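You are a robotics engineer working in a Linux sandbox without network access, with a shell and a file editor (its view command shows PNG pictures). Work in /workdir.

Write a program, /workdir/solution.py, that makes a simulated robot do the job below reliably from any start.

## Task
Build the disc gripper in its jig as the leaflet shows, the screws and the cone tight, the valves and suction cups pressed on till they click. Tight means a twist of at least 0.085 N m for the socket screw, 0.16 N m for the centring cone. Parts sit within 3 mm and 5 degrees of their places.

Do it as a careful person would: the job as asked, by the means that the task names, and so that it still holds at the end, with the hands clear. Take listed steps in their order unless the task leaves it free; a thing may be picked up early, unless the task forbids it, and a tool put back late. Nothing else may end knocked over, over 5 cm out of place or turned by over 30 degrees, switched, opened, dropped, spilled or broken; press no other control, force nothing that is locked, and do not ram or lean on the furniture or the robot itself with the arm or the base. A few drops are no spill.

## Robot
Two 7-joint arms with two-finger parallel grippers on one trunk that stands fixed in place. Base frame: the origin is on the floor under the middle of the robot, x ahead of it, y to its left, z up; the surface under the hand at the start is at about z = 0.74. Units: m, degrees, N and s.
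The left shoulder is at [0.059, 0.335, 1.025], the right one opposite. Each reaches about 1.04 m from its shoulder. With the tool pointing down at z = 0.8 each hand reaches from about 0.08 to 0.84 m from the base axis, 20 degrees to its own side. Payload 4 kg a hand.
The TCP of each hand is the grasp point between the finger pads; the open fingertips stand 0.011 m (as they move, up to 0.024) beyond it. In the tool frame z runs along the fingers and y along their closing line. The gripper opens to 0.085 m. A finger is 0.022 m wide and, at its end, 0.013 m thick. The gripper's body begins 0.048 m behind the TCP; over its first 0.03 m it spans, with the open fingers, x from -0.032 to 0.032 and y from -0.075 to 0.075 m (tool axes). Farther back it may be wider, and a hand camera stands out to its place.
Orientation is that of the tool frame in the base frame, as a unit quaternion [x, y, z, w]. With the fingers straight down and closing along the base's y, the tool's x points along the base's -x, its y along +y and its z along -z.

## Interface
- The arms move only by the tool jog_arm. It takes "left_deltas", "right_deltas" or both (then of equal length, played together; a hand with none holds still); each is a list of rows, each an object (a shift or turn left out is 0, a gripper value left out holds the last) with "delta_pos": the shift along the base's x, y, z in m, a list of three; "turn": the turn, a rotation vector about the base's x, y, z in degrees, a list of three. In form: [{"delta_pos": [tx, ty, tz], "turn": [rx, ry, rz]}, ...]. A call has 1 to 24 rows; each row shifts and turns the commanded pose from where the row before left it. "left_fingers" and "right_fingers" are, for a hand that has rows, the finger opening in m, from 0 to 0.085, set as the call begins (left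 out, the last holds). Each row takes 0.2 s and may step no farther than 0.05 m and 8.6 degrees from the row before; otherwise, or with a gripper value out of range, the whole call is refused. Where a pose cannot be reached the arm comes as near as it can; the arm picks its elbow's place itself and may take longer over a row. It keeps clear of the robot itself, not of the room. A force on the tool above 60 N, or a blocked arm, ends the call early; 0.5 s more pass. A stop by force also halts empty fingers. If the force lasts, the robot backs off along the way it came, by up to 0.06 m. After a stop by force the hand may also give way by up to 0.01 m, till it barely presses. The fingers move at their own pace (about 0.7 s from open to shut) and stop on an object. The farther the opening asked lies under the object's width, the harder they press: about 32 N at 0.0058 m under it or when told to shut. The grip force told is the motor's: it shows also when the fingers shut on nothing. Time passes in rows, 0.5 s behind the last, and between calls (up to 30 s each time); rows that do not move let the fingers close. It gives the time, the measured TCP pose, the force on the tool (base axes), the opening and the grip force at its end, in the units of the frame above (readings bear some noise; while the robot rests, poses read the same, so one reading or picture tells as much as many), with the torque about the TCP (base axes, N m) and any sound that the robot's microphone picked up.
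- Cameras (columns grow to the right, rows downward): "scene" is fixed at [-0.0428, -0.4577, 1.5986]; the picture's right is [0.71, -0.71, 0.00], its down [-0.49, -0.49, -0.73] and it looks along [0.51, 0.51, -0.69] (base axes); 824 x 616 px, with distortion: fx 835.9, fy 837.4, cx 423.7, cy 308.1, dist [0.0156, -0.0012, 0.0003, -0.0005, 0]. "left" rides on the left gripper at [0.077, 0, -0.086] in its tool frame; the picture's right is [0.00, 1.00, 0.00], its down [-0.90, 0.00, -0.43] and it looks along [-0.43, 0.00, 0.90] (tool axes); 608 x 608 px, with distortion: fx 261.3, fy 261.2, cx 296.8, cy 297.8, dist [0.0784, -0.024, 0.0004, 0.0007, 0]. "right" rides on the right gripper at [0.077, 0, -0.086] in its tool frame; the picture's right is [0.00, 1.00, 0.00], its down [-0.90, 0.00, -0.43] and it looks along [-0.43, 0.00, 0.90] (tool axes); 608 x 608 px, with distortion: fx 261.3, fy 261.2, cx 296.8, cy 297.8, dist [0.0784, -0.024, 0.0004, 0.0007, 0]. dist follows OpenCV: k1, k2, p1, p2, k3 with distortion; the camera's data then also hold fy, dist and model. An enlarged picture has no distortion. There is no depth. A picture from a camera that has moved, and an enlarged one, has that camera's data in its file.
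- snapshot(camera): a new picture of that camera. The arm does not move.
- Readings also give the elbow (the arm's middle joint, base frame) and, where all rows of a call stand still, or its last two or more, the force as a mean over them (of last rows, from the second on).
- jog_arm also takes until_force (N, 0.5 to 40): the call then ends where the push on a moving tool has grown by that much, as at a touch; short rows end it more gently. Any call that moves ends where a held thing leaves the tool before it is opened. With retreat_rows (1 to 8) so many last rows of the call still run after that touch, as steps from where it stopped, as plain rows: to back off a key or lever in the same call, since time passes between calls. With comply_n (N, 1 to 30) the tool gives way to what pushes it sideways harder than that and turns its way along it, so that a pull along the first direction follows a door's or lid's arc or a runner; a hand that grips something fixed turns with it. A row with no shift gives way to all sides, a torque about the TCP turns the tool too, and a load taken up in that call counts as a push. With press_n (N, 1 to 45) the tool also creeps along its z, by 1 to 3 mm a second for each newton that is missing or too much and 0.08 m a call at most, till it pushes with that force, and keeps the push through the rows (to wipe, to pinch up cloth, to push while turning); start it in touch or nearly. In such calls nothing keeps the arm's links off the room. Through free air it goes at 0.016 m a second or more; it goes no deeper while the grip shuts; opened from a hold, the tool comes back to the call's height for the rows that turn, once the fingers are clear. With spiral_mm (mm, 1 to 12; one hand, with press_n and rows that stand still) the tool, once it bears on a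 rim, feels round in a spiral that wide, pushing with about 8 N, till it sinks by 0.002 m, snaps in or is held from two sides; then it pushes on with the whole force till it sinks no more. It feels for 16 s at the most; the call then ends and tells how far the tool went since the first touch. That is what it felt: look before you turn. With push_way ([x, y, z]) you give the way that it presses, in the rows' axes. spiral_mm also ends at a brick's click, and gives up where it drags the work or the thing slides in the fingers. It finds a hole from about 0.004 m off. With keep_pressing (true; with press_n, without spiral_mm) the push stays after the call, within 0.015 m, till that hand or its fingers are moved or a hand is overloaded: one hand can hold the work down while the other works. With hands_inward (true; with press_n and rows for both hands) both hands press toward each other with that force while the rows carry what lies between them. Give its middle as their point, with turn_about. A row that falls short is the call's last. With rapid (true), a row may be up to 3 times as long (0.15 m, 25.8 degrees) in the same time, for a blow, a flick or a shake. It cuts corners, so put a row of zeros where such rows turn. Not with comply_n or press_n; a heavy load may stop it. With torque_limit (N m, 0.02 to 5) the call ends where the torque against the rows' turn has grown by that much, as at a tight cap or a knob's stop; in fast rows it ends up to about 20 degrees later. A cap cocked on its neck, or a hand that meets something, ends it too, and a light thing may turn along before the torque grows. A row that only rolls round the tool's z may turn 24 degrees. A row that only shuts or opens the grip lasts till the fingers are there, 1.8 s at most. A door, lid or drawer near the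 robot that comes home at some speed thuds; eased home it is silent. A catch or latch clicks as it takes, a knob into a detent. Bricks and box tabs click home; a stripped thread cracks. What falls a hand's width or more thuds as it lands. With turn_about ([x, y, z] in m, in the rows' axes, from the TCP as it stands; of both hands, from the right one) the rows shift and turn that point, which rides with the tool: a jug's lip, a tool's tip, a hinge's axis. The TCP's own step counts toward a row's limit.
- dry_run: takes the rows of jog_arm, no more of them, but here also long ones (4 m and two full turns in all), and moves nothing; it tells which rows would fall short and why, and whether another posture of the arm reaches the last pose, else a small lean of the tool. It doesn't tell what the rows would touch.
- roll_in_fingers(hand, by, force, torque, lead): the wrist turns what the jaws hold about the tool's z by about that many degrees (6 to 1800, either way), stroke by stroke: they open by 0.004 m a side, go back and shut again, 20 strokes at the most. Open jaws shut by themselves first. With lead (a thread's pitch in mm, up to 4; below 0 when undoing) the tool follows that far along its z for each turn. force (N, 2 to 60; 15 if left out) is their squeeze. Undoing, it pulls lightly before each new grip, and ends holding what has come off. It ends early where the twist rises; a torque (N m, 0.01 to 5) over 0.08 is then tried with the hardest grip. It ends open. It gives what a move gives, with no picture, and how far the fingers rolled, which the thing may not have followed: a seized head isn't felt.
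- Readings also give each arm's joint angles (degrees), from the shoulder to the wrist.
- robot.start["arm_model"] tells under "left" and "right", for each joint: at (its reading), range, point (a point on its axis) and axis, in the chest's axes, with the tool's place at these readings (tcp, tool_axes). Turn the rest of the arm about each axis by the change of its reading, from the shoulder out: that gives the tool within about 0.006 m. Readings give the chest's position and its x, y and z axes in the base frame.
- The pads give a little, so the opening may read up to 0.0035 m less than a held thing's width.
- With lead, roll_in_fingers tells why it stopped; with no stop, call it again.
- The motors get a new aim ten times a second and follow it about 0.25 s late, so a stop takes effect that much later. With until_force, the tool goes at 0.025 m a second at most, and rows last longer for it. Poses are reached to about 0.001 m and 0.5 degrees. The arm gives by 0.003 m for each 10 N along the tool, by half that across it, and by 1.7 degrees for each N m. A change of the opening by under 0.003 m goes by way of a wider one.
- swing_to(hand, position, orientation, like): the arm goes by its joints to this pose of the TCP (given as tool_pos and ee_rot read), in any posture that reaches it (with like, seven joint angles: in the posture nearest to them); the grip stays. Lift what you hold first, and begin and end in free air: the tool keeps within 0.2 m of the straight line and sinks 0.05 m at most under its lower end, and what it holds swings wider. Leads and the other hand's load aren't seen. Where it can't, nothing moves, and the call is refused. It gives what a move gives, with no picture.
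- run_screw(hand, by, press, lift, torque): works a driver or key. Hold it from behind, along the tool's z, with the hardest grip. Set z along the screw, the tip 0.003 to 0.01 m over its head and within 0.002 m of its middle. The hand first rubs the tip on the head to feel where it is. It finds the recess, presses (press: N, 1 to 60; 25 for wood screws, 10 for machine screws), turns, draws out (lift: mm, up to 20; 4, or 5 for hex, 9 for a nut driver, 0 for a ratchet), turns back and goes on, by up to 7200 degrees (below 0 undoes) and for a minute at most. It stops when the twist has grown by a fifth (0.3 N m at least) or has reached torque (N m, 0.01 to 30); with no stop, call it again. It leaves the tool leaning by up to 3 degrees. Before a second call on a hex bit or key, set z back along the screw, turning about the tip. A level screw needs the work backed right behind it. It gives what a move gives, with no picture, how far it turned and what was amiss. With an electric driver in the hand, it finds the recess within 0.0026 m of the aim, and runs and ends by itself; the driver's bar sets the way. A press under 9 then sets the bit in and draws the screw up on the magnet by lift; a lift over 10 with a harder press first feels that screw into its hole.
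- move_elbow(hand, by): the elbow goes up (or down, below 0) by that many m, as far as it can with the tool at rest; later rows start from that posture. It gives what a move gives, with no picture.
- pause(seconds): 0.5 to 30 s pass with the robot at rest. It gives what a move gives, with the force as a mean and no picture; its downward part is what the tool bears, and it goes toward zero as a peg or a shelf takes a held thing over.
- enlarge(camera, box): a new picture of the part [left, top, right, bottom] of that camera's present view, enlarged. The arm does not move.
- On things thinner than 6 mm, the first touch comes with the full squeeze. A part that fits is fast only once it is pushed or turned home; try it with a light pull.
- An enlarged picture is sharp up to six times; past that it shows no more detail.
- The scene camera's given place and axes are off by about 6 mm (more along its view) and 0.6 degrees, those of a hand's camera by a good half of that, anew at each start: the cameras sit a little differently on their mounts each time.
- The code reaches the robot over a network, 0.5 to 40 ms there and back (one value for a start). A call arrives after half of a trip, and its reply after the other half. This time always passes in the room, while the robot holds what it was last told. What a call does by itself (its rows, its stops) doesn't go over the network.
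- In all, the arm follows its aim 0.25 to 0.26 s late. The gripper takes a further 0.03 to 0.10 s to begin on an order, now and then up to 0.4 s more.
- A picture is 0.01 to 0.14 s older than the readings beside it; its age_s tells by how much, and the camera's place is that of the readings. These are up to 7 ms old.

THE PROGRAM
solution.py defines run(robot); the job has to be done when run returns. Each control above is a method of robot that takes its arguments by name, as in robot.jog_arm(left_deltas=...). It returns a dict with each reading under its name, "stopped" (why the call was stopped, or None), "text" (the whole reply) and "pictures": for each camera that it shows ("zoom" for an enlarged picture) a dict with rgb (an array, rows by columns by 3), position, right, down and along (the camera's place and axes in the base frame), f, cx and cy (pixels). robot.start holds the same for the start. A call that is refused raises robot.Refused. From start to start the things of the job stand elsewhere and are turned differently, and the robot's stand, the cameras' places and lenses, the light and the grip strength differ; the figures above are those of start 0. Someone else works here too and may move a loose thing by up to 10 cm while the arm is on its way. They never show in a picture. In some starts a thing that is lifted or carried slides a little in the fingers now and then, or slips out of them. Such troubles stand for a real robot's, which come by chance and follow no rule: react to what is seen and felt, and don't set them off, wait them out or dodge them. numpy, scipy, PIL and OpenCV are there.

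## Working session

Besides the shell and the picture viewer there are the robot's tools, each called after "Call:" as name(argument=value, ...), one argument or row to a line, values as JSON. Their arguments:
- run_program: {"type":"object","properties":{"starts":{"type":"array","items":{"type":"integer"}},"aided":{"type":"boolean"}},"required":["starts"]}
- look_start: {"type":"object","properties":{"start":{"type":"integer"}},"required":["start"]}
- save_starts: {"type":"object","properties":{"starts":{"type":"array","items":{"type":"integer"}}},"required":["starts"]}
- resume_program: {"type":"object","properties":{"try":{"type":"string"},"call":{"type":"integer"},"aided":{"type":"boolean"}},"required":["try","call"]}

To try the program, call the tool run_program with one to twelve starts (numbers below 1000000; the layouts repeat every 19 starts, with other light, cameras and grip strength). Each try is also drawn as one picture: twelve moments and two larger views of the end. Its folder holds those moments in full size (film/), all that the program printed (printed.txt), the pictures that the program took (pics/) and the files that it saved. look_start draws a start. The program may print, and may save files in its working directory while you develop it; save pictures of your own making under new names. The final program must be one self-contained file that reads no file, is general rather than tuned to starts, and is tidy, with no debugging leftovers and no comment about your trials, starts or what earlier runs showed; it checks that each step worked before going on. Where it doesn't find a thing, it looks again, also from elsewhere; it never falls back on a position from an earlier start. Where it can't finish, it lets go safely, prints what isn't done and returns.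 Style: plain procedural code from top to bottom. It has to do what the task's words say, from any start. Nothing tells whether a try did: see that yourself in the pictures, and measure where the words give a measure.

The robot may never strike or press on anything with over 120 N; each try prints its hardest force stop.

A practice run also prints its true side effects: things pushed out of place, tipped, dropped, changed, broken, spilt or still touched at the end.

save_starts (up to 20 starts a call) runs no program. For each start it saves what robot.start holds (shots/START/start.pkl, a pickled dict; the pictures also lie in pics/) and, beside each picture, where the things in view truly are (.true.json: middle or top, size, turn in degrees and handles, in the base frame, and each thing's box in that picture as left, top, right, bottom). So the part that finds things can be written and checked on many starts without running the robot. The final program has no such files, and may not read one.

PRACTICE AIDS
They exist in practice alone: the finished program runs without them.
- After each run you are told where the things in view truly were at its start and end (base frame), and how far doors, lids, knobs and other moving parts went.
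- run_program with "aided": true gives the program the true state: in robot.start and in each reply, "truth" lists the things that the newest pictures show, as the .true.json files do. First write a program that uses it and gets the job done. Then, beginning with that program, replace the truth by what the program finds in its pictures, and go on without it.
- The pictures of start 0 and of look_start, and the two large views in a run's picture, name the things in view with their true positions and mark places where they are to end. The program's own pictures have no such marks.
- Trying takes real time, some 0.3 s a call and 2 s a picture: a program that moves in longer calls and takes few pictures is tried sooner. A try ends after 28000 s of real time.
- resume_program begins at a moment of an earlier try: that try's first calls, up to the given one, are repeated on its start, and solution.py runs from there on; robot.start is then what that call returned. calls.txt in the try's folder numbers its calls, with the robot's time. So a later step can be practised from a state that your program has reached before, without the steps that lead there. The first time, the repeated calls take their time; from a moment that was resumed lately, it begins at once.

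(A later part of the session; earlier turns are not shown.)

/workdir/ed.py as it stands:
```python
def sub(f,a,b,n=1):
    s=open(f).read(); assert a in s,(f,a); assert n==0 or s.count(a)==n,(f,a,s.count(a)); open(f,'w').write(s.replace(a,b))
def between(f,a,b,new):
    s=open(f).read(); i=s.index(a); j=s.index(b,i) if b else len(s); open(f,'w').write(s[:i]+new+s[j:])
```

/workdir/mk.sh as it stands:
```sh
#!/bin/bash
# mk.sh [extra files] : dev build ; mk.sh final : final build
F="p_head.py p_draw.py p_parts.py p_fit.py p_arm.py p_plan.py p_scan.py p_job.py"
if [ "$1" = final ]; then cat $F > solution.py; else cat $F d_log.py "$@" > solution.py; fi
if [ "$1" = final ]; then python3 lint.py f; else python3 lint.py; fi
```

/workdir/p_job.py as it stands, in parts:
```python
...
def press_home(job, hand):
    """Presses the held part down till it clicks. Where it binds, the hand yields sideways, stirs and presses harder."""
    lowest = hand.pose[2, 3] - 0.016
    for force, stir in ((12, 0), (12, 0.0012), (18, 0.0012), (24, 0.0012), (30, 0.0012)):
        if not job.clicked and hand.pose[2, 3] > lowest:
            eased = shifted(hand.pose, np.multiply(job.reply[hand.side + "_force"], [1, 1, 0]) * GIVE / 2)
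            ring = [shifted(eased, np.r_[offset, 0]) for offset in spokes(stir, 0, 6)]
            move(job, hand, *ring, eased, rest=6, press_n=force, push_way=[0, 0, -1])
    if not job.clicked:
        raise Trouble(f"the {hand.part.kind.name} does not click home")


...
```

View /workdir/runs/040_start102/film.png

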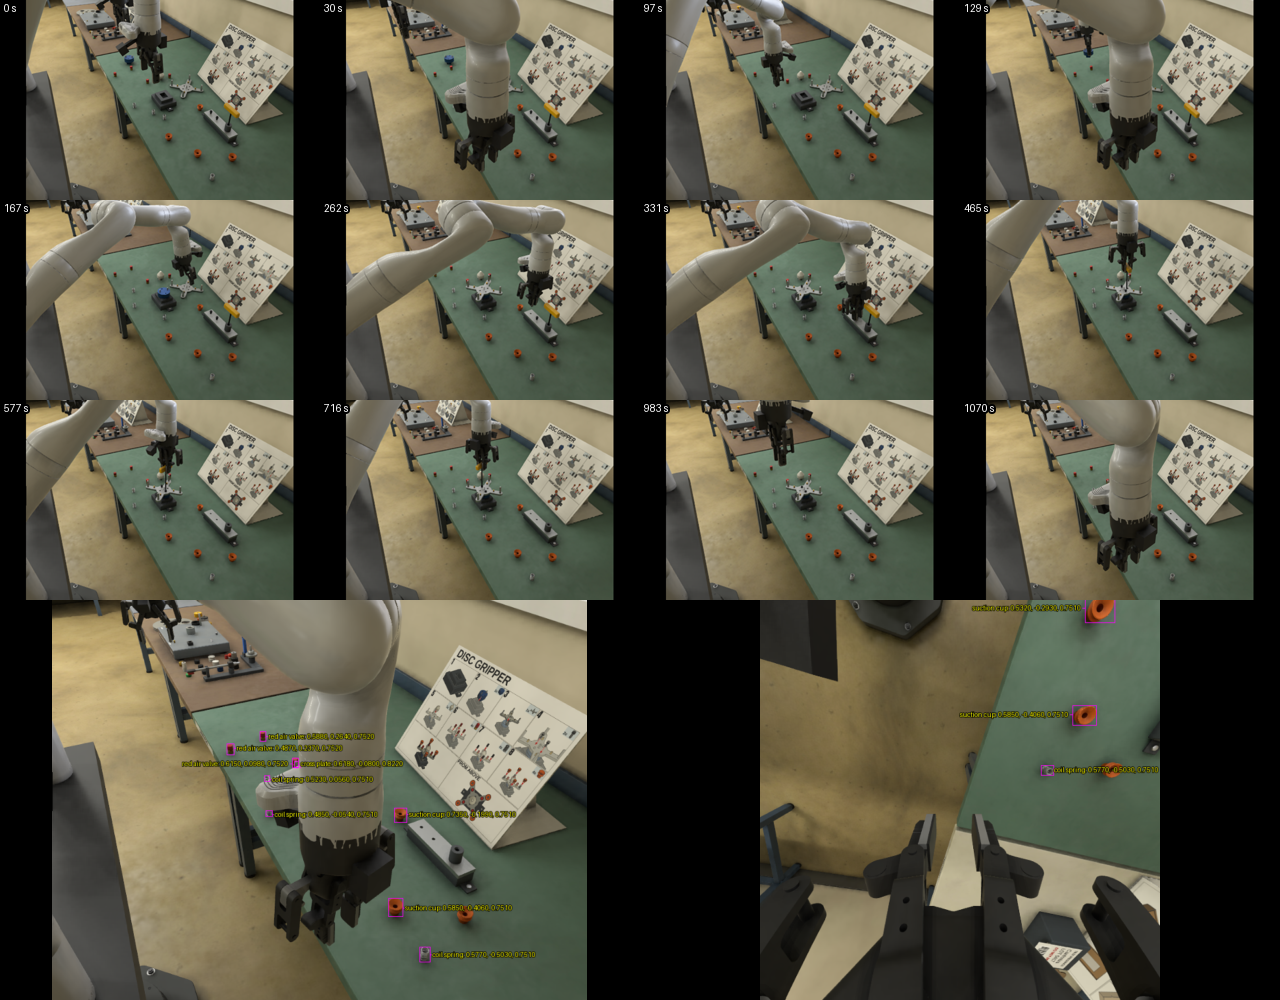

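```bash
cd /workdir && python3 rep.py 040 | cut -c1-900 | grep -v "low:"; grep -l "key has slipped" runs/*/printed.txt
```

```text
040_start100 t=1780.3 scans 12 strokes 16/20 SWING#30 |valve(l,room 1.4,1.4,lean 0) <=h valve 0 ('left', 8.4, 0, 'left', 0, 'w', np.float64(15.1)) 2.1> mvalve:12[6.6,1.3,1.0]0.18 UNSEEN 
  !!#34 104.8 the valve is not where it was <valve 13 [474.5 38.2 752. ] tilt 0 head 74 lv 0.74 area 292 0.8> |block |plate |screw spiral |(r,room 3.8,3.8,lean 12) mscrew:28[3.1,-4.7,-0.8]0.83 gscrew:29[3.1,0.0,-0.7,-0.1,-0.9,-0.0]0.92 mplate:30[3.5,0.7,2.0]0.84 spiral |key mkey:33[-4.7,-1.7,0.6]0.91 
  !!#153 406.4 the key has shifted in the fingers handle_43_[_-2.78___0.___105.31] 
  !!#218 592.7 the key has shifted in the fingers handle_61_[_-4.43___0.___110.75] handle_70_[_-0.82___0.___109.59] 
  !!#255 660.8 the key needs a fresh grip | mkey:74[-0.8,3.2,-0.1]0.98 
  !!#320 838.4 the key has shifted in the fingers handle_92_[_-2.87___0.___109.15] handle_105_[__2.83___0.___106.57] handle_106_[__0.84___0.___107.44] mkey:109[0.8,3.4,0.9]0.95 |cone mplate:112[-1.2,-3.2,-1.3]0.83 |valve gvalve:116[-0.0,0.2,-1.9,-0.6,-0.1,-0.0]0.95 | | | spiral |spring mspring:131[3.3,1.5,-2.5]0.67 | gspring:137[0.1,0.2,3.8,-0.1,0.3,-0.0]0.72 | mspring:141[4.4,1.5,-2.7]0.7 |(l,room 3.9,3.9,lean 12) |cup mplate:154[-0.1,-0.9,3.6]0.92 | gcup:156[0.0,0.1,-2.6,-0.3,0.1,-0.0]0.93 mplate:157[-0.3,0.6,-3.5]0.93 p24 | mplate:162[-0.1,0.1,0.3]0.68 UNSEEN |
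040_start101 t=2102.6 scans 16 strokes 17/24 SWING#30 |block mjig:14[3.2,2.1,1.0]0.81 spiral |plate spiral |screw spiral |(r,room 4.2,4.2,lean 12) mscrew:25[-2.1,3.9,0.0]0.78 spiral |key mkey:30[-5.3,-0.4,0.9]0.96 
  !!#170 456.0 the key has shifted in the fingers handle_48_[_-1.54___0.___109.32] handle_62_[_-3.05___0.___110.38] 
  !!#256 659.3 the key has shifted in the fingers handle_73_[_-1.44___0.___113.88] 
  !!#317 822.5 the key has shifted in the fingers handle_91_[_-1.08___0.___117.__] handle_92_[_-1.12___0.___117.02] handle_93_[_-0.3____0.___116.57] mkey:96[-1.6,4.1,-1.6]0.88 
  !!#331 848.4 the key needs a fresh grip | |cone spiral mcone:115[0.4,2.9,-3.7]0.76 |valve gvalve:119[-0.1,0.0,-4.0,-0.2,-0.4,-0.0]0.97 spiral | spiral 
  !!#445 1269.4 the valve does not go in <valve 126 [433.1 168.1 752. ] tilt 0 head -51 lv 0.74 area 317 1.3> | gvalve:129[0.1,0.3,2.8,-0.9,0.6,0.0]0.95 spiral | gvalve:133[0.1,0.0,-2.7,0.1,0.3,0.0]0.94 spiral p24 p30 
  !!#495 1406.1 the valve does not click home <valve 136 [429.2 164.9 752. ] tilt 0 head 108 lv 0.74 area 271 1.2> | gvalve:139[0.1,0.0,2.6,-0.1,0.6,-0.0]0.97 spiral |(l,room 4.9,4.9,lean 12) |spring gspring:147[-0.6,-0.1,5.7,-0.3,-3.2,0.0]0.82 | gspring:152[0.1,0.1,3.6,0.1,0.5,-0.0]0.76 | | mspring:161[3.6,-1.0,-3.7]0.71 gspring:162[-0.1,0.4,-2.8,-0.4,-0.6,0.0]0.75 |cup spiral | gcup:171[0.1,0.4,1.9,-1.5,0.4,-0.0]0.88 mplate:173[-0.3,0.2,-0.2]0.61 UNSEEN spiral | mplate:177[2.0,1.0,-0.4]0.57 UNSEEN p24 |(r,room 12.8,12.8,lean 24) gcup:179[-3.2,0.1,7.2,-0.2,-0.1,-0.0]0.94 UNSEEN 
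  !!#715 1944.3 the cup has shifted in the fingers 
  !!#718 1951.9 the cup has slipped from the fingers <cup 180 [489.8 -209.5 753. ] tilt 90 head 71 lv 0.74 area 780 1.5> | None <=h cup 90 ('right', 40.5, 0, 'left', 90, 'w', np.float64(22.4)) 0.8> mcup:182[1.7,1.4,3.5]0.77 <=h cup 90 ('right', 28.5, 0, 'left', 90, 'w', np.float64(22.4)) 0.7> <=h cup 90 ('left', 14.1, 0, 'left', 90, 'w', np.float64(26.0)) 0.9> <=h cup 90 ('right', 26.5, 0, 'left', 90, 'w', np.float64(26.0)) 0.8> <=h cup 90 ('left', 28.0, 0, 'left', 90, 'w', np.float64(26.0)) 0.8> <=h cup 90 ('right', 50.0, -35, 'left', 0, 'w', np.float64(26.0)) 0.9> <cup 183 [453.5 -133.3 753. ] tilt 90 head -105 lv 0.74 area 730 2.4> | None <=h cup 90 ('right', 50.0, -35, 'left', 0, 'w', np.float64(26.0)) 0.8> <cup 186 [449. -130.1 751. ] tilt 0 head -62 lv 0.74 area 1046 2.1> | gcup:189[0.0,0.4,3.1,-1.6,0.2,-0.0]0.91 spiral
040_start102 t=1070.0 scans 60 strokes 16/18 |spring mspring:11[1.2,-0.8,-4.6]0.77 <spring 12 [523.1 59.3 751. ] tilt 0 head 22 lv 0.74 area 166 0.9> |block gblock:15[-3.5,-0.0,-0.9,0.0,-0.3,-0.1]0.85 |plate(r,room 26.6,26.6,lean 12) 
  !!#67 174.7 the plate has slipped from the fingers <plate 19 [765.2 -36.6 763. ] tilt 0 head 115 lv 0.74 area 14879 14.8> |(r,room 26.6,26.6,lean 12) gplate:22[-2.6,-0.1,0.2,0.1,-0.0,-0.4]0.91 |screw mscrew:25[1.1,-4.7,-2.3]0.78 spiral |(r,room 3.8,3.8,lean 12) spiral |key mkey:35[-3.5,-3.7,-1.9]0.85 
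  !!#155 419.9 the key has shifted in the fingers handle_42_[_-1.65___0.___110.8_] handle_64_[__0.84___0.___109.57] handle_85_[_-0.94___0.___110.25] 
  !!#335 888.3 the key has slipped from the fingers HEARD(thud, thud, thud, thud)#337 | mkey:92[2.9,-6.4,1.2]0.46 UNSEEN | mkey:117[6.3,4.1,-1.4]0.16 UNSEEN SWING#407 SWING#412
040_start103 t=1566.3 scans 10 strokes 16/18 |block |plate |screw spiral |(r,room 4.2,4.2,lean 12) spiral |key mkey:29[-4.8,1.4,-1.0]0.89 
  !!#229 591.7 the key has shifted in the fingers handle_58_[__0.32___0.___106.51] handle_79_[_-2.25___0.___107.14] handle_80_[__1.77___0.___105.67] mkey:83[0.7,3.4,-2.1]0.97 |cone |valve gvalve:90[0.1,0.1,1.9,-0.1,0.5,-0.0]0.94 spiral | gvalve:94[-0.0,0.0,-2.4,-0.0,-0.0,-0.0]0.96 | SWING#385 | spiral |spring mspring:105[-0.1,1.8,-4.1]0.69 | mspring:110[-3.7,0.6,0.2]0.78 | | |cup mplate:128[3.5,3.1,-0.6]0.42 UNSEEN p24 | mplate:132[1.1,0.0,0.3]0.67 UNSEEN | mcup:133[3.3,-0.0,0.5]0.95 gcup:134[-0.1,-0.1,-2.8,0.6,-0.6,0.0]0.89 |(l,room 4.5,4.5,lean 24)
040_start104 t=1669.5 scans 12 strokes 16/18 |spring(l,room 0.8,0.8,lean 0) <=h spring 0 ('left', 7.7, 0, 'left', 0, 'w', np.float64(13.2)) 2.0> SWING#30 mspring:11[-4.8,0.1,0.0]0.71 <spring 12 [457.2 68.2 751. ] tilt 0 head 140 lv 0.74 area 173 1.0> |cup mcup:14[-0.6,3.6,-0.6]0.94 <cup 15 [462.3 -140.1 751. ] tilt 0 head 18 lv 0.74 area 876 1.1> |block |plate |screw mscrew:25[-3.1,-0.3,-1.7]0.77 spiral |(r,room 4.2,4.2,lean 12) mscrew:30[-4.3,-0.6,-2.2]0.77 gscrew:31[-1.3,1.4,0.3,-4.1,0.2,-0.0]0.84 spiral |key mkey:35[-5.0,-5.8,0.0]0.9 mkey:85[-1.1,4.2,-1.3]0.91 |cone |valve spiral | | | spiral |spring | gspring:113[-0.1,-0.3,-2.5,0.2,-0.3,0.0]0.76 | gspring:118[0.3,-0.4,-2.6,0.7,1.6,-0.0]0.75 |(r,room 3.9,3.9,lean 12) mspring:122[2.5,3.4,-1.1]0.72 gspring:123[0.8,-0.2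,-3.7,-0.4,0.2,0.0]0.81 |cup mplate:130[3.1,1.1,1.3]0.52 UNSEEN | gcup:132[0.0,-0.1,-4.9,-0.3,0.2,0.0]0.94 | spiral |(l,
040_start93 t=1699.4 scans 14 strokes 16/16 SWING#30 |valve <valve 13 [410.4 -174.6 752. ] tilt 0 head -53 lv 0.74 area 277 1.1> | <valve 16 [653.6 1.9 752. ] tilt 0 head 51 lv 0.74 area 306 0.7> |block |plate |screw mscrew:26[-1.1,3.5,-0.6]0.8 gscrew:27[-2.6,1.3,-0.0,-3.4,-1.5,-0.0]0.85 spiral mscrew:30[0.3,-3.2,-2.1]0.87 |(r,room 4.2,4.2,lean 12) spiral |key |cone |valve | mvalve:94[4.6,-0.9,-0.9]0.87 spiral | | spiral |spring | | | gspring:122[0.2,-0.1,2.2,0.1,0.8,0.0]0.74 |cup | mcup:130[1.8,-4.0,3.5]0.96 gcup:131[0.0,0.5,7.3,-2.5,0.2,-0.0]0.94 UNSEEN 
  !!#555 1514.0 the cup has shifted in the fingers <cup 132 [431.2 -169.5 751. ] tilt 0 head -12 lv 0.74 area 1118 1.1> | |(l,room 8.4,8.4,lean 12) mplate:141[-0.6,-0.4,1.2]0.6 UNSEEN |(l,room 11.9,11.9,lean 24) gcup:143[2.2,-0.1,-5.0,0.7,-0.3,0.0]0.94 spiral
040_start94 t=1522.3 scans 11 strokes 16/17 |block |plate |screw spiral |(r,room 4.2,4.2,lean 12) mplate:27[0.6,-3.3,-1.2]0.89 spiral |key mkey:30[-5.8,-2.1,0.8]0.97 |cone |valve spiral | spiral | spiral | |spring | | |(r,room 3.9,3.9,lean 12) |cup spiral | | p24 | spiral
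040_start95 t=1565.6 scans 13 strokes 16/16 <spring 11 [559. -187.7 751. ] tilt 0 head -143 lv 0.74 area 232 1.0> |block |plate |screw spiral |(r,room 4.2,4.2,lean 12) spiral |key mkey:32[-3.4,0.2,-3.7]0.87 handle_75_[19.____0.___93.46] |cone mcone:80[3.2,0.1,-0.4]0.82 |valve mvalve:85[3.3,0.7,-0.1]0.89 | mvalve:89[3.5,0.4,1.8]0.91 | mvalve:93[3.4,-0.4,0.7]0.84 | mvalve:97[4.4,0.4,-0.5]0.84 spiral |spring mspring:101[4.6,2.3,-4.3]0.71 | gspring:107[-0.1,-0.0,1.9,0.0,-0.7,0.0]0.77 | | None | None <=h spring 0 ('left', 3.3, -15, 'left', 0, 'w', np.float64(13.2)) 1.7> <spring 117 [448.8 -131.2 751. ] tilt 0 head 47 lv 0.74 area 170 1.0> | mspring:119[-0.3,1.5,-3.6]0.66 |cup p24 | spiral | mcup:132[3.7,2.4,-0.4]0.97 | p24
040_start96 t=1768.1 scans 14 strokes 16/19 |valve <valve 13 [471.3 191.1 752. ] tilt 0 head -28 lv 0.74 area 246 1.6> |cup <cup 16 [459.4 -30.6 751. ] tilt 0 head 132 lv 0.74 area 967 1.0> |block |plate |screw gscrew:27[1.9,-0.7,-0.0,2.3,0.4,-0.0]0.87 spiral |(r,room 4.2,4.2,lean 12) spiral |key mkey:36[-5.1,-4.3,-3.7]0.88 
  !!#163 435.1 the key has shifted in the fingers mkey:105[0.0,4.2,-2.5]0.79 |cone None |(r,room 21.6,21.6,lean 12) <cone 107 [551.8 132.5 773. ] tilt 0 head -21 lv 0.74 area 1800 3.8> | |valve gvalve:115[0.1,0.0,2.6,-0.1,0.5,-0.0]0.94 spiral | | | gvalve:127[-0.0,-0.0,1.9,0.3,-0.1,-0.0]0.97 spiral |spring | | | gspring:146[-0.1,0.0,-2.4,0.3,-0.3,-0.0]0.82 mspring:149[-2.5,-1.0,-3.1]0.75 |cup | gcup:155[-0.0,-0.3,2.3,1.0,-0.1,0.0]0.94 mplate:157[2.0,2.2,0.4]0.48 UNSEEN p24 | | spiral
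040_start97 t=1680.4 scans 12 strokes 17/24 |valve None <=h valve 0 ('left', 7.3, 0, 'left', 0, 'w', np.float64(15.1)) 2.3> <valve 12 [572.6 41.2 752. ] tilt 0 head 99 lv 0.74 area 282 1.4> |block |plate |screw spiral |(r,room 4.2,4.2,lean 12) mscrew:27[4.6,2.6,0.2]0.82 spiral |key mkey:32[0.6,1.1,-4.1]0.9 |cone mcone:101[3.5,-1.1,-0.7]0.81 |valve mvalve:106[3.2,-0.9,1.0]0.98 | mvalve:110[2.0,-6.7,1.1]0.0 UNSEEN 
  !!#406 1134.8 the valve is not where it was <valve 111 [536.9 23.8 752. ] tilt 0 head -57 lv 0.74 area 466 1.5> | spiral | spiral | spiral |spring gspring:126[-0.1,-0.1,2.5,1.0,-0.5,0.0]0.7 | gspring:131[-0.1,0.1,2.5,-0.2,-0.4,-0.0]0.76 | | mspring:140[-0.2,3.5,-0.6]0.69 |cup gcup:146[-0.0,0.4,-3.6,-1.5,-0.1,0.0]0.9 spiral | mcup:149[3.5,0.7,-0.0]0.96 mplate:152[2.8,1.9,0.3]0.53 UNSEEN spiral | | mcup:157[4.8,-1.3,-0.1]0.97
040_start98 t=1630.7 scans 11 strokes 16/18 |block spiral |plate spiral |screw spiral |(r,room 4.2,4.2,lean 12) mscrew:24[1.3,-3.7,-1.2]0.8 gscrew:25[2.7,0.2,-0.6,-0.4,0.4,0.0]0.88 spiral |key mkey:29[-3.4,-3.1,0.1]0.94 |cone None |(r,room 3.7,3.7,lean 12) <cone 80 [519.6 96.9 773. ] tilt 0 head -2 lv 0.74 area 1917 3.4> | spiral |valve p24 | spiral | | |spring gspring:104[-0.3,0.1,-1.9,0.1,-1.4,0.0]0.82 | mspring:108[2.3,-3.1,-3.0]0.77 gspring:109[-0.1,0.2,2.2,-0.2,-0.4,0.0]0.85 | gspring:114[-0.2,0.2,-1.9,0.1,-1.1,0.0]0.79 | |cup spiral | spiral | | mplate:138[3.3,3.5,-0.6]0.36 UNSEEN
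040_start99 t=1577.9 scans 11 strokes 16/17 |block |plate |screw spiral |(r,room 4.2,4.2,lean 12) gscrew:25[2.9,-0.2,-0.6,0.6,-0.4,-0.0]0.91 spiral |key mkey:29[-5.0,-0.8,-0.4]0.9 
  !!#163 437.9 the key has shifted in the fingers handle_47_[_-4.55___0.___112.38] handle_57_[__2.75___0.___109.61] handle_78_[__2.52___0.___109.39] handle_79_[_-0.9____0.___111.36] |cone |valve spiral | spiral | |(l,room 4.9,4.9,lean 12) gvalve:101[2.7,0.4,12.6,-0.9,0.2,-0.0]0.98 UNSEEN 
  !!#392 1116.6 the valve has shifted in the fingers <valve 102 [549.7 -74.6 752. ] tilt 0 head 168 lv 0.74 area 323 1.1> | |spring | | | mspring:123[-4.0,2.1,-3.3]0.67 |cup spiral | gcup:133[0.0,-0.1,2.6,0.0,0.2,-0.0]0.91 | mplate:139[-1.0,-0.0,-0.6]0.61 UNSEEN |(r,room 13.2,13.2,lean 12) gcup:141[0.3,-0.0,2.7,0.0,-1.5,0.0]0.92
runs/030_start65/printed.txt
runs/032_start0/printed.txt
runs/032_start2/printed.txt
runs/032_start4/printed.txt
runs/032_start6/printed.txt
runs/033_start0/printed.txt
runs/033_start2/printed.txt
runs/033_start4/printed.txt
runs/033_start6/printed.txt
runs/034_start0/printed.txt
runs/034_start1/printed.txt
runs/034_start3/printed.txt
runs/040_start102/printed.txt
```

```bash
cd /workdir && python3 - <<'E'
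from ed import *
sub('p_job.py','((12, 0), (12, 0.0012), (18, 0.0012), (24, 0.0012), (30, 0.0012))','((12, 0), (18, 0.0012), (25, 0.0012), (32, 0.0012))')
E
mkdir -p bak11 && cp p_*.py bak11/; for r in runs/040_*; do grep -A2 STICKTEST $r/trace.txt | grep "^#" | sed -n '2p;4p' | sed -E 's/.* T (\[[^]]*\]).*/\1/' | awk '{printf "%s ",$3}'; done; echo; grep -h " roll " runs/040_*/trace.txt | sed -E 's/.* T (\[[^]]*\]).* o (.*)/\1 \2/' | cut -c1-250 | head -8; ./mk.sh final; awk 'length>120{print FILENAME": "FNR": "length}' p_*.py; cat lint.py
```

```text
-0.03] -0.01] 0.0] 0.01] 0.0] 0.02] 0.01] 0.0] 0.03] 0.02] -0.01] -0.02] 0.01] -0.01] 0.0] 0.02] 0.03] 0.02] -0.01] -0.01] 0.02] 0.0] -0.03] 
[-0.02, -0.03, -0.01] 0.0546 0.1 ['fingers rolled: 1020.0', 'strokes: 6']
[0.01, -0.02, 0.01] 0.0548 0.1 ['fingers rolled: 415.0', 'strokes: 5', 'stopped: the twist at the wrist rose to the torque asked for']
[-0.03, 0.01, -0.01] 0.0545 0.0 ['fingers rolled: 1030.0', 'strokes: 6']
[-0.04, 0.0, 0.02] 0.0545 0.0 ['fingers rolled: 393.0', 'strokes: 5', 'stopped: the twist at the wrist rose to the torque asked for']
[0.0, 0.0, 0.01] 0.0543 0.0 ['fingers rolled: 800.0', 'strokes: 5']
[-0.01, 0.01, -0.04] 0.0543 0.1 ['fingers rolled: 630.0', 'strokes: 6', 'stopped: the twist at the wrist rose to the torque asked for']
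[-0.03, 0.04, -0.03] 0.0549 0.0 ['fingers rolled: 800.0', 'strokes: 5']
[0.01, -0.01, -0.01] 0.0549 0.0 ['fingers rolled: 631.0', 'strokes: 6', 'stopped: the twist at the wrist rose to the torque asked for']
unused local outline slices_of
unused local level slopes_of
unused local across edge_maps
unused local down edge_maps
unused local tint tints_of
unused local height route
unused local kind Thing
unused local pose Thing
unused local level Thing
unused local mounted Thing
unused local racked Thing
unused local doubtful Thing
unused local turns Thing
unused local x shows_coils
unused local y shows_coils
unused local rises measure
unused local pinch grasps
unused local ends plan
unused local tilts ways_to_rest
unused local width holds_of
unused local side ways_to_hold
unused local plate finished_work
unused local points line_up
unused local tip turn_key
unused local axis turn_key
unused local seat set_in
unused: []
long: [468, 562, 712, 726, 821, 1123, 1232, 1254, 1518, 1612, 1806, 1853, 2015, 2049, 2072] lines 2092
build ok
p_arm.py: 94: 122
p_fit.py: 232: 125
p_job.py: 175: 122
p_job.py: 269: 124
p_job.py: 463: 121
p_job.py: 510: 121
p_job.py: 672: 124
p_job.py: 706: 122
p_job.py: 729: 126
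p_plan.py: 21: 125
p_plan.py: 35: 126
p_plan.py: 130: 121
p_scan.py: 268: 123
p_scan.py: 377: 125
p_scan.py: 399: 121
import ast,sys,builtins,symtable
s=open('solution.py').read(); t=symtable.symtable(s,'s','exec'); top={x.get_name() for x in t.get_symbols() if x.is_assigned() or x.is_imported() or x.is_namespace()}
used=set()
def walk(tb):
    for x in tb.get_symbols():
        if x.is_referenced() and (x.is_global() or tb is t):
            used.add(x.get_name())
            if x.get_name() not in top and not hasattr(builtins,x.get_name()): print('UNDEFINED',x.get_name(),'in',tb.get_name())
        if tb is not t and x.is_local() and not x.is_referenced() and not x.is_parameter() and x.get_name()!='_' and not any(c.lookup(x.get_name()).is_free() for c in tb.get_children() if x.get_name() in c.get_identifiers()) and len(sys.argv)>1: print('unused local',x.get_name(),tb.get_name())
    for c in tb.get_children(): walk(c)
walk(t)
if len(sys.argv)>1:
    print('unused:',sorted(top-used-{'run'})); print('long:',[i+1 for i,l in enumerate(s.split('\n')) if len(l)>120], 'lines',s.count('\n'))
exec(compile(s.replace("open('trace.txt','w')","open('/dev/null','w')"),'s','exec'),{'__name__':'__main__'}); print('build ok')
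```

```bash
cd /workdir && for f in p_*.py; do awk -v f=$f 'length>120{print f": "FNR": "$0}' $f; done; sed -n 215,232p p_fit.py
```

```text
p_arm.py: 94:     """pose: where the hand was sent. readings: how many readings that belief rests on. missed: poses it fell short of."""
p_fit.py: 232:     return mat, {**tints, "black": shown & (brightness < 0.62 * np.minimum(around, np.median(brightness[mat | ~mat.any()])))}
p_job.py: 175:     """The tool pose in which a hand that has the key by the ends of its handle stands it in its tube, if there is one."""
p_job.py: 269:     """Lowers the held part at spots round the aim till it finds the opening. Gives the tool pose in which it sits there."""
p_job.py: 463:     """The tool pose that has the key upright with its tip at the point; at full stretch it leans toward the shoulder."""
p_job.py: 510:     """The direction of a corner of the recess, from how far its dark reaches out along the rim that faces the camera."""
p_job.py: 672:     if missing(job) or not any(hand.part in named(job, "key") and hand.width == hand.part.kind.width for hand in job.hands):
p_job.py: 706:     fill(job, "screw", "plate", [min(spokes(19), key=lambda at: np.linalg.norm(at - thread)) for thread in threads], -1.7)
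p_job.py: 729:     ("set the block into the jig", lambda job: insist(job, set_in, "block", named(job, "jig")[0], [upright(UP * 0.025, 90)])),
p_plan.py: 21:     sides = [(22, half, half + 7, -16, fingertip(opening) / MM), (22, half + 7, half + 18, -40, fingertip(opening) / MM - 7),
p_plan.py: 35:     return np.vstack([job.wall] + [transform(thing.pose, thing.kind.points) for thing in job.things if thing not in left_out])
p_plan.py: 130:     move(job, hand, drawn_in(hand, at_height(hand.pose, max(hand.pose[2, 3], 0.92)), np.inf), drawn_in(hand, high, 0.45))
p_scan.py: 268: BENCH = np.stack(np.meshgrid(np.arange(0.2, 1.0, CELL), np.arange(-0.75, 0.75, CELL), [TABLE], indexing="ij"), -1)[:, :, 0]
p_scan.py: 377:         for tint in {"grey", "black", thing.kind.tint, *(("red", "orange") if thing.kind.tint in ("red", "orange") else ())}:
p_scan.py: 399:                 else fit_blob(view, bench, kind, blob) for kind in kinds if closely or kind.name not in ("screw", "key")]

def tints_of(rgb, pixel_size, shown=True):
    """Where the picture shows the green mat, and where it shows each other tint.

    Black is what is much darker than all round it and, unlike a shadow, no wider than a screw.
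    """
    red, green, blue = np.moveaxis(np.log(rgb + 6.0), -1, 0)
    greenness, warmth = green - (red + blue) / 2, red - blue
    mat = shown & (greenness > 0.09) & (warmth < 0.4)
    if mat.any():
        warmth = warmth - np.median(warmth[mat])
        mat = shown & (greenness > 0.58 * np.median(greenness[mat])) & (np.abs(warmth) < 0.35)
    grey = np.hypot(2 * greenness, warmth - 0.05) < 0.42
    tint = np.select([grey, warmth < 0, greenness < -0.16 * warmth], ["grey", "blue", "red"], "orange")
    tints = {name: shown & ~mat & (tint == name) for name in ("grey", "blue", "red", "orange")}
    brightness = rgb.mean(2)
    around = ndimage.grey_closing(brightness, round(0.018 / pixel_size) | 1)
    return mat, {**tints, "black": shown & (brightness < 0.62 * np.minimum(around, np.median(brightness[mat | ~mat.any()])))}
```

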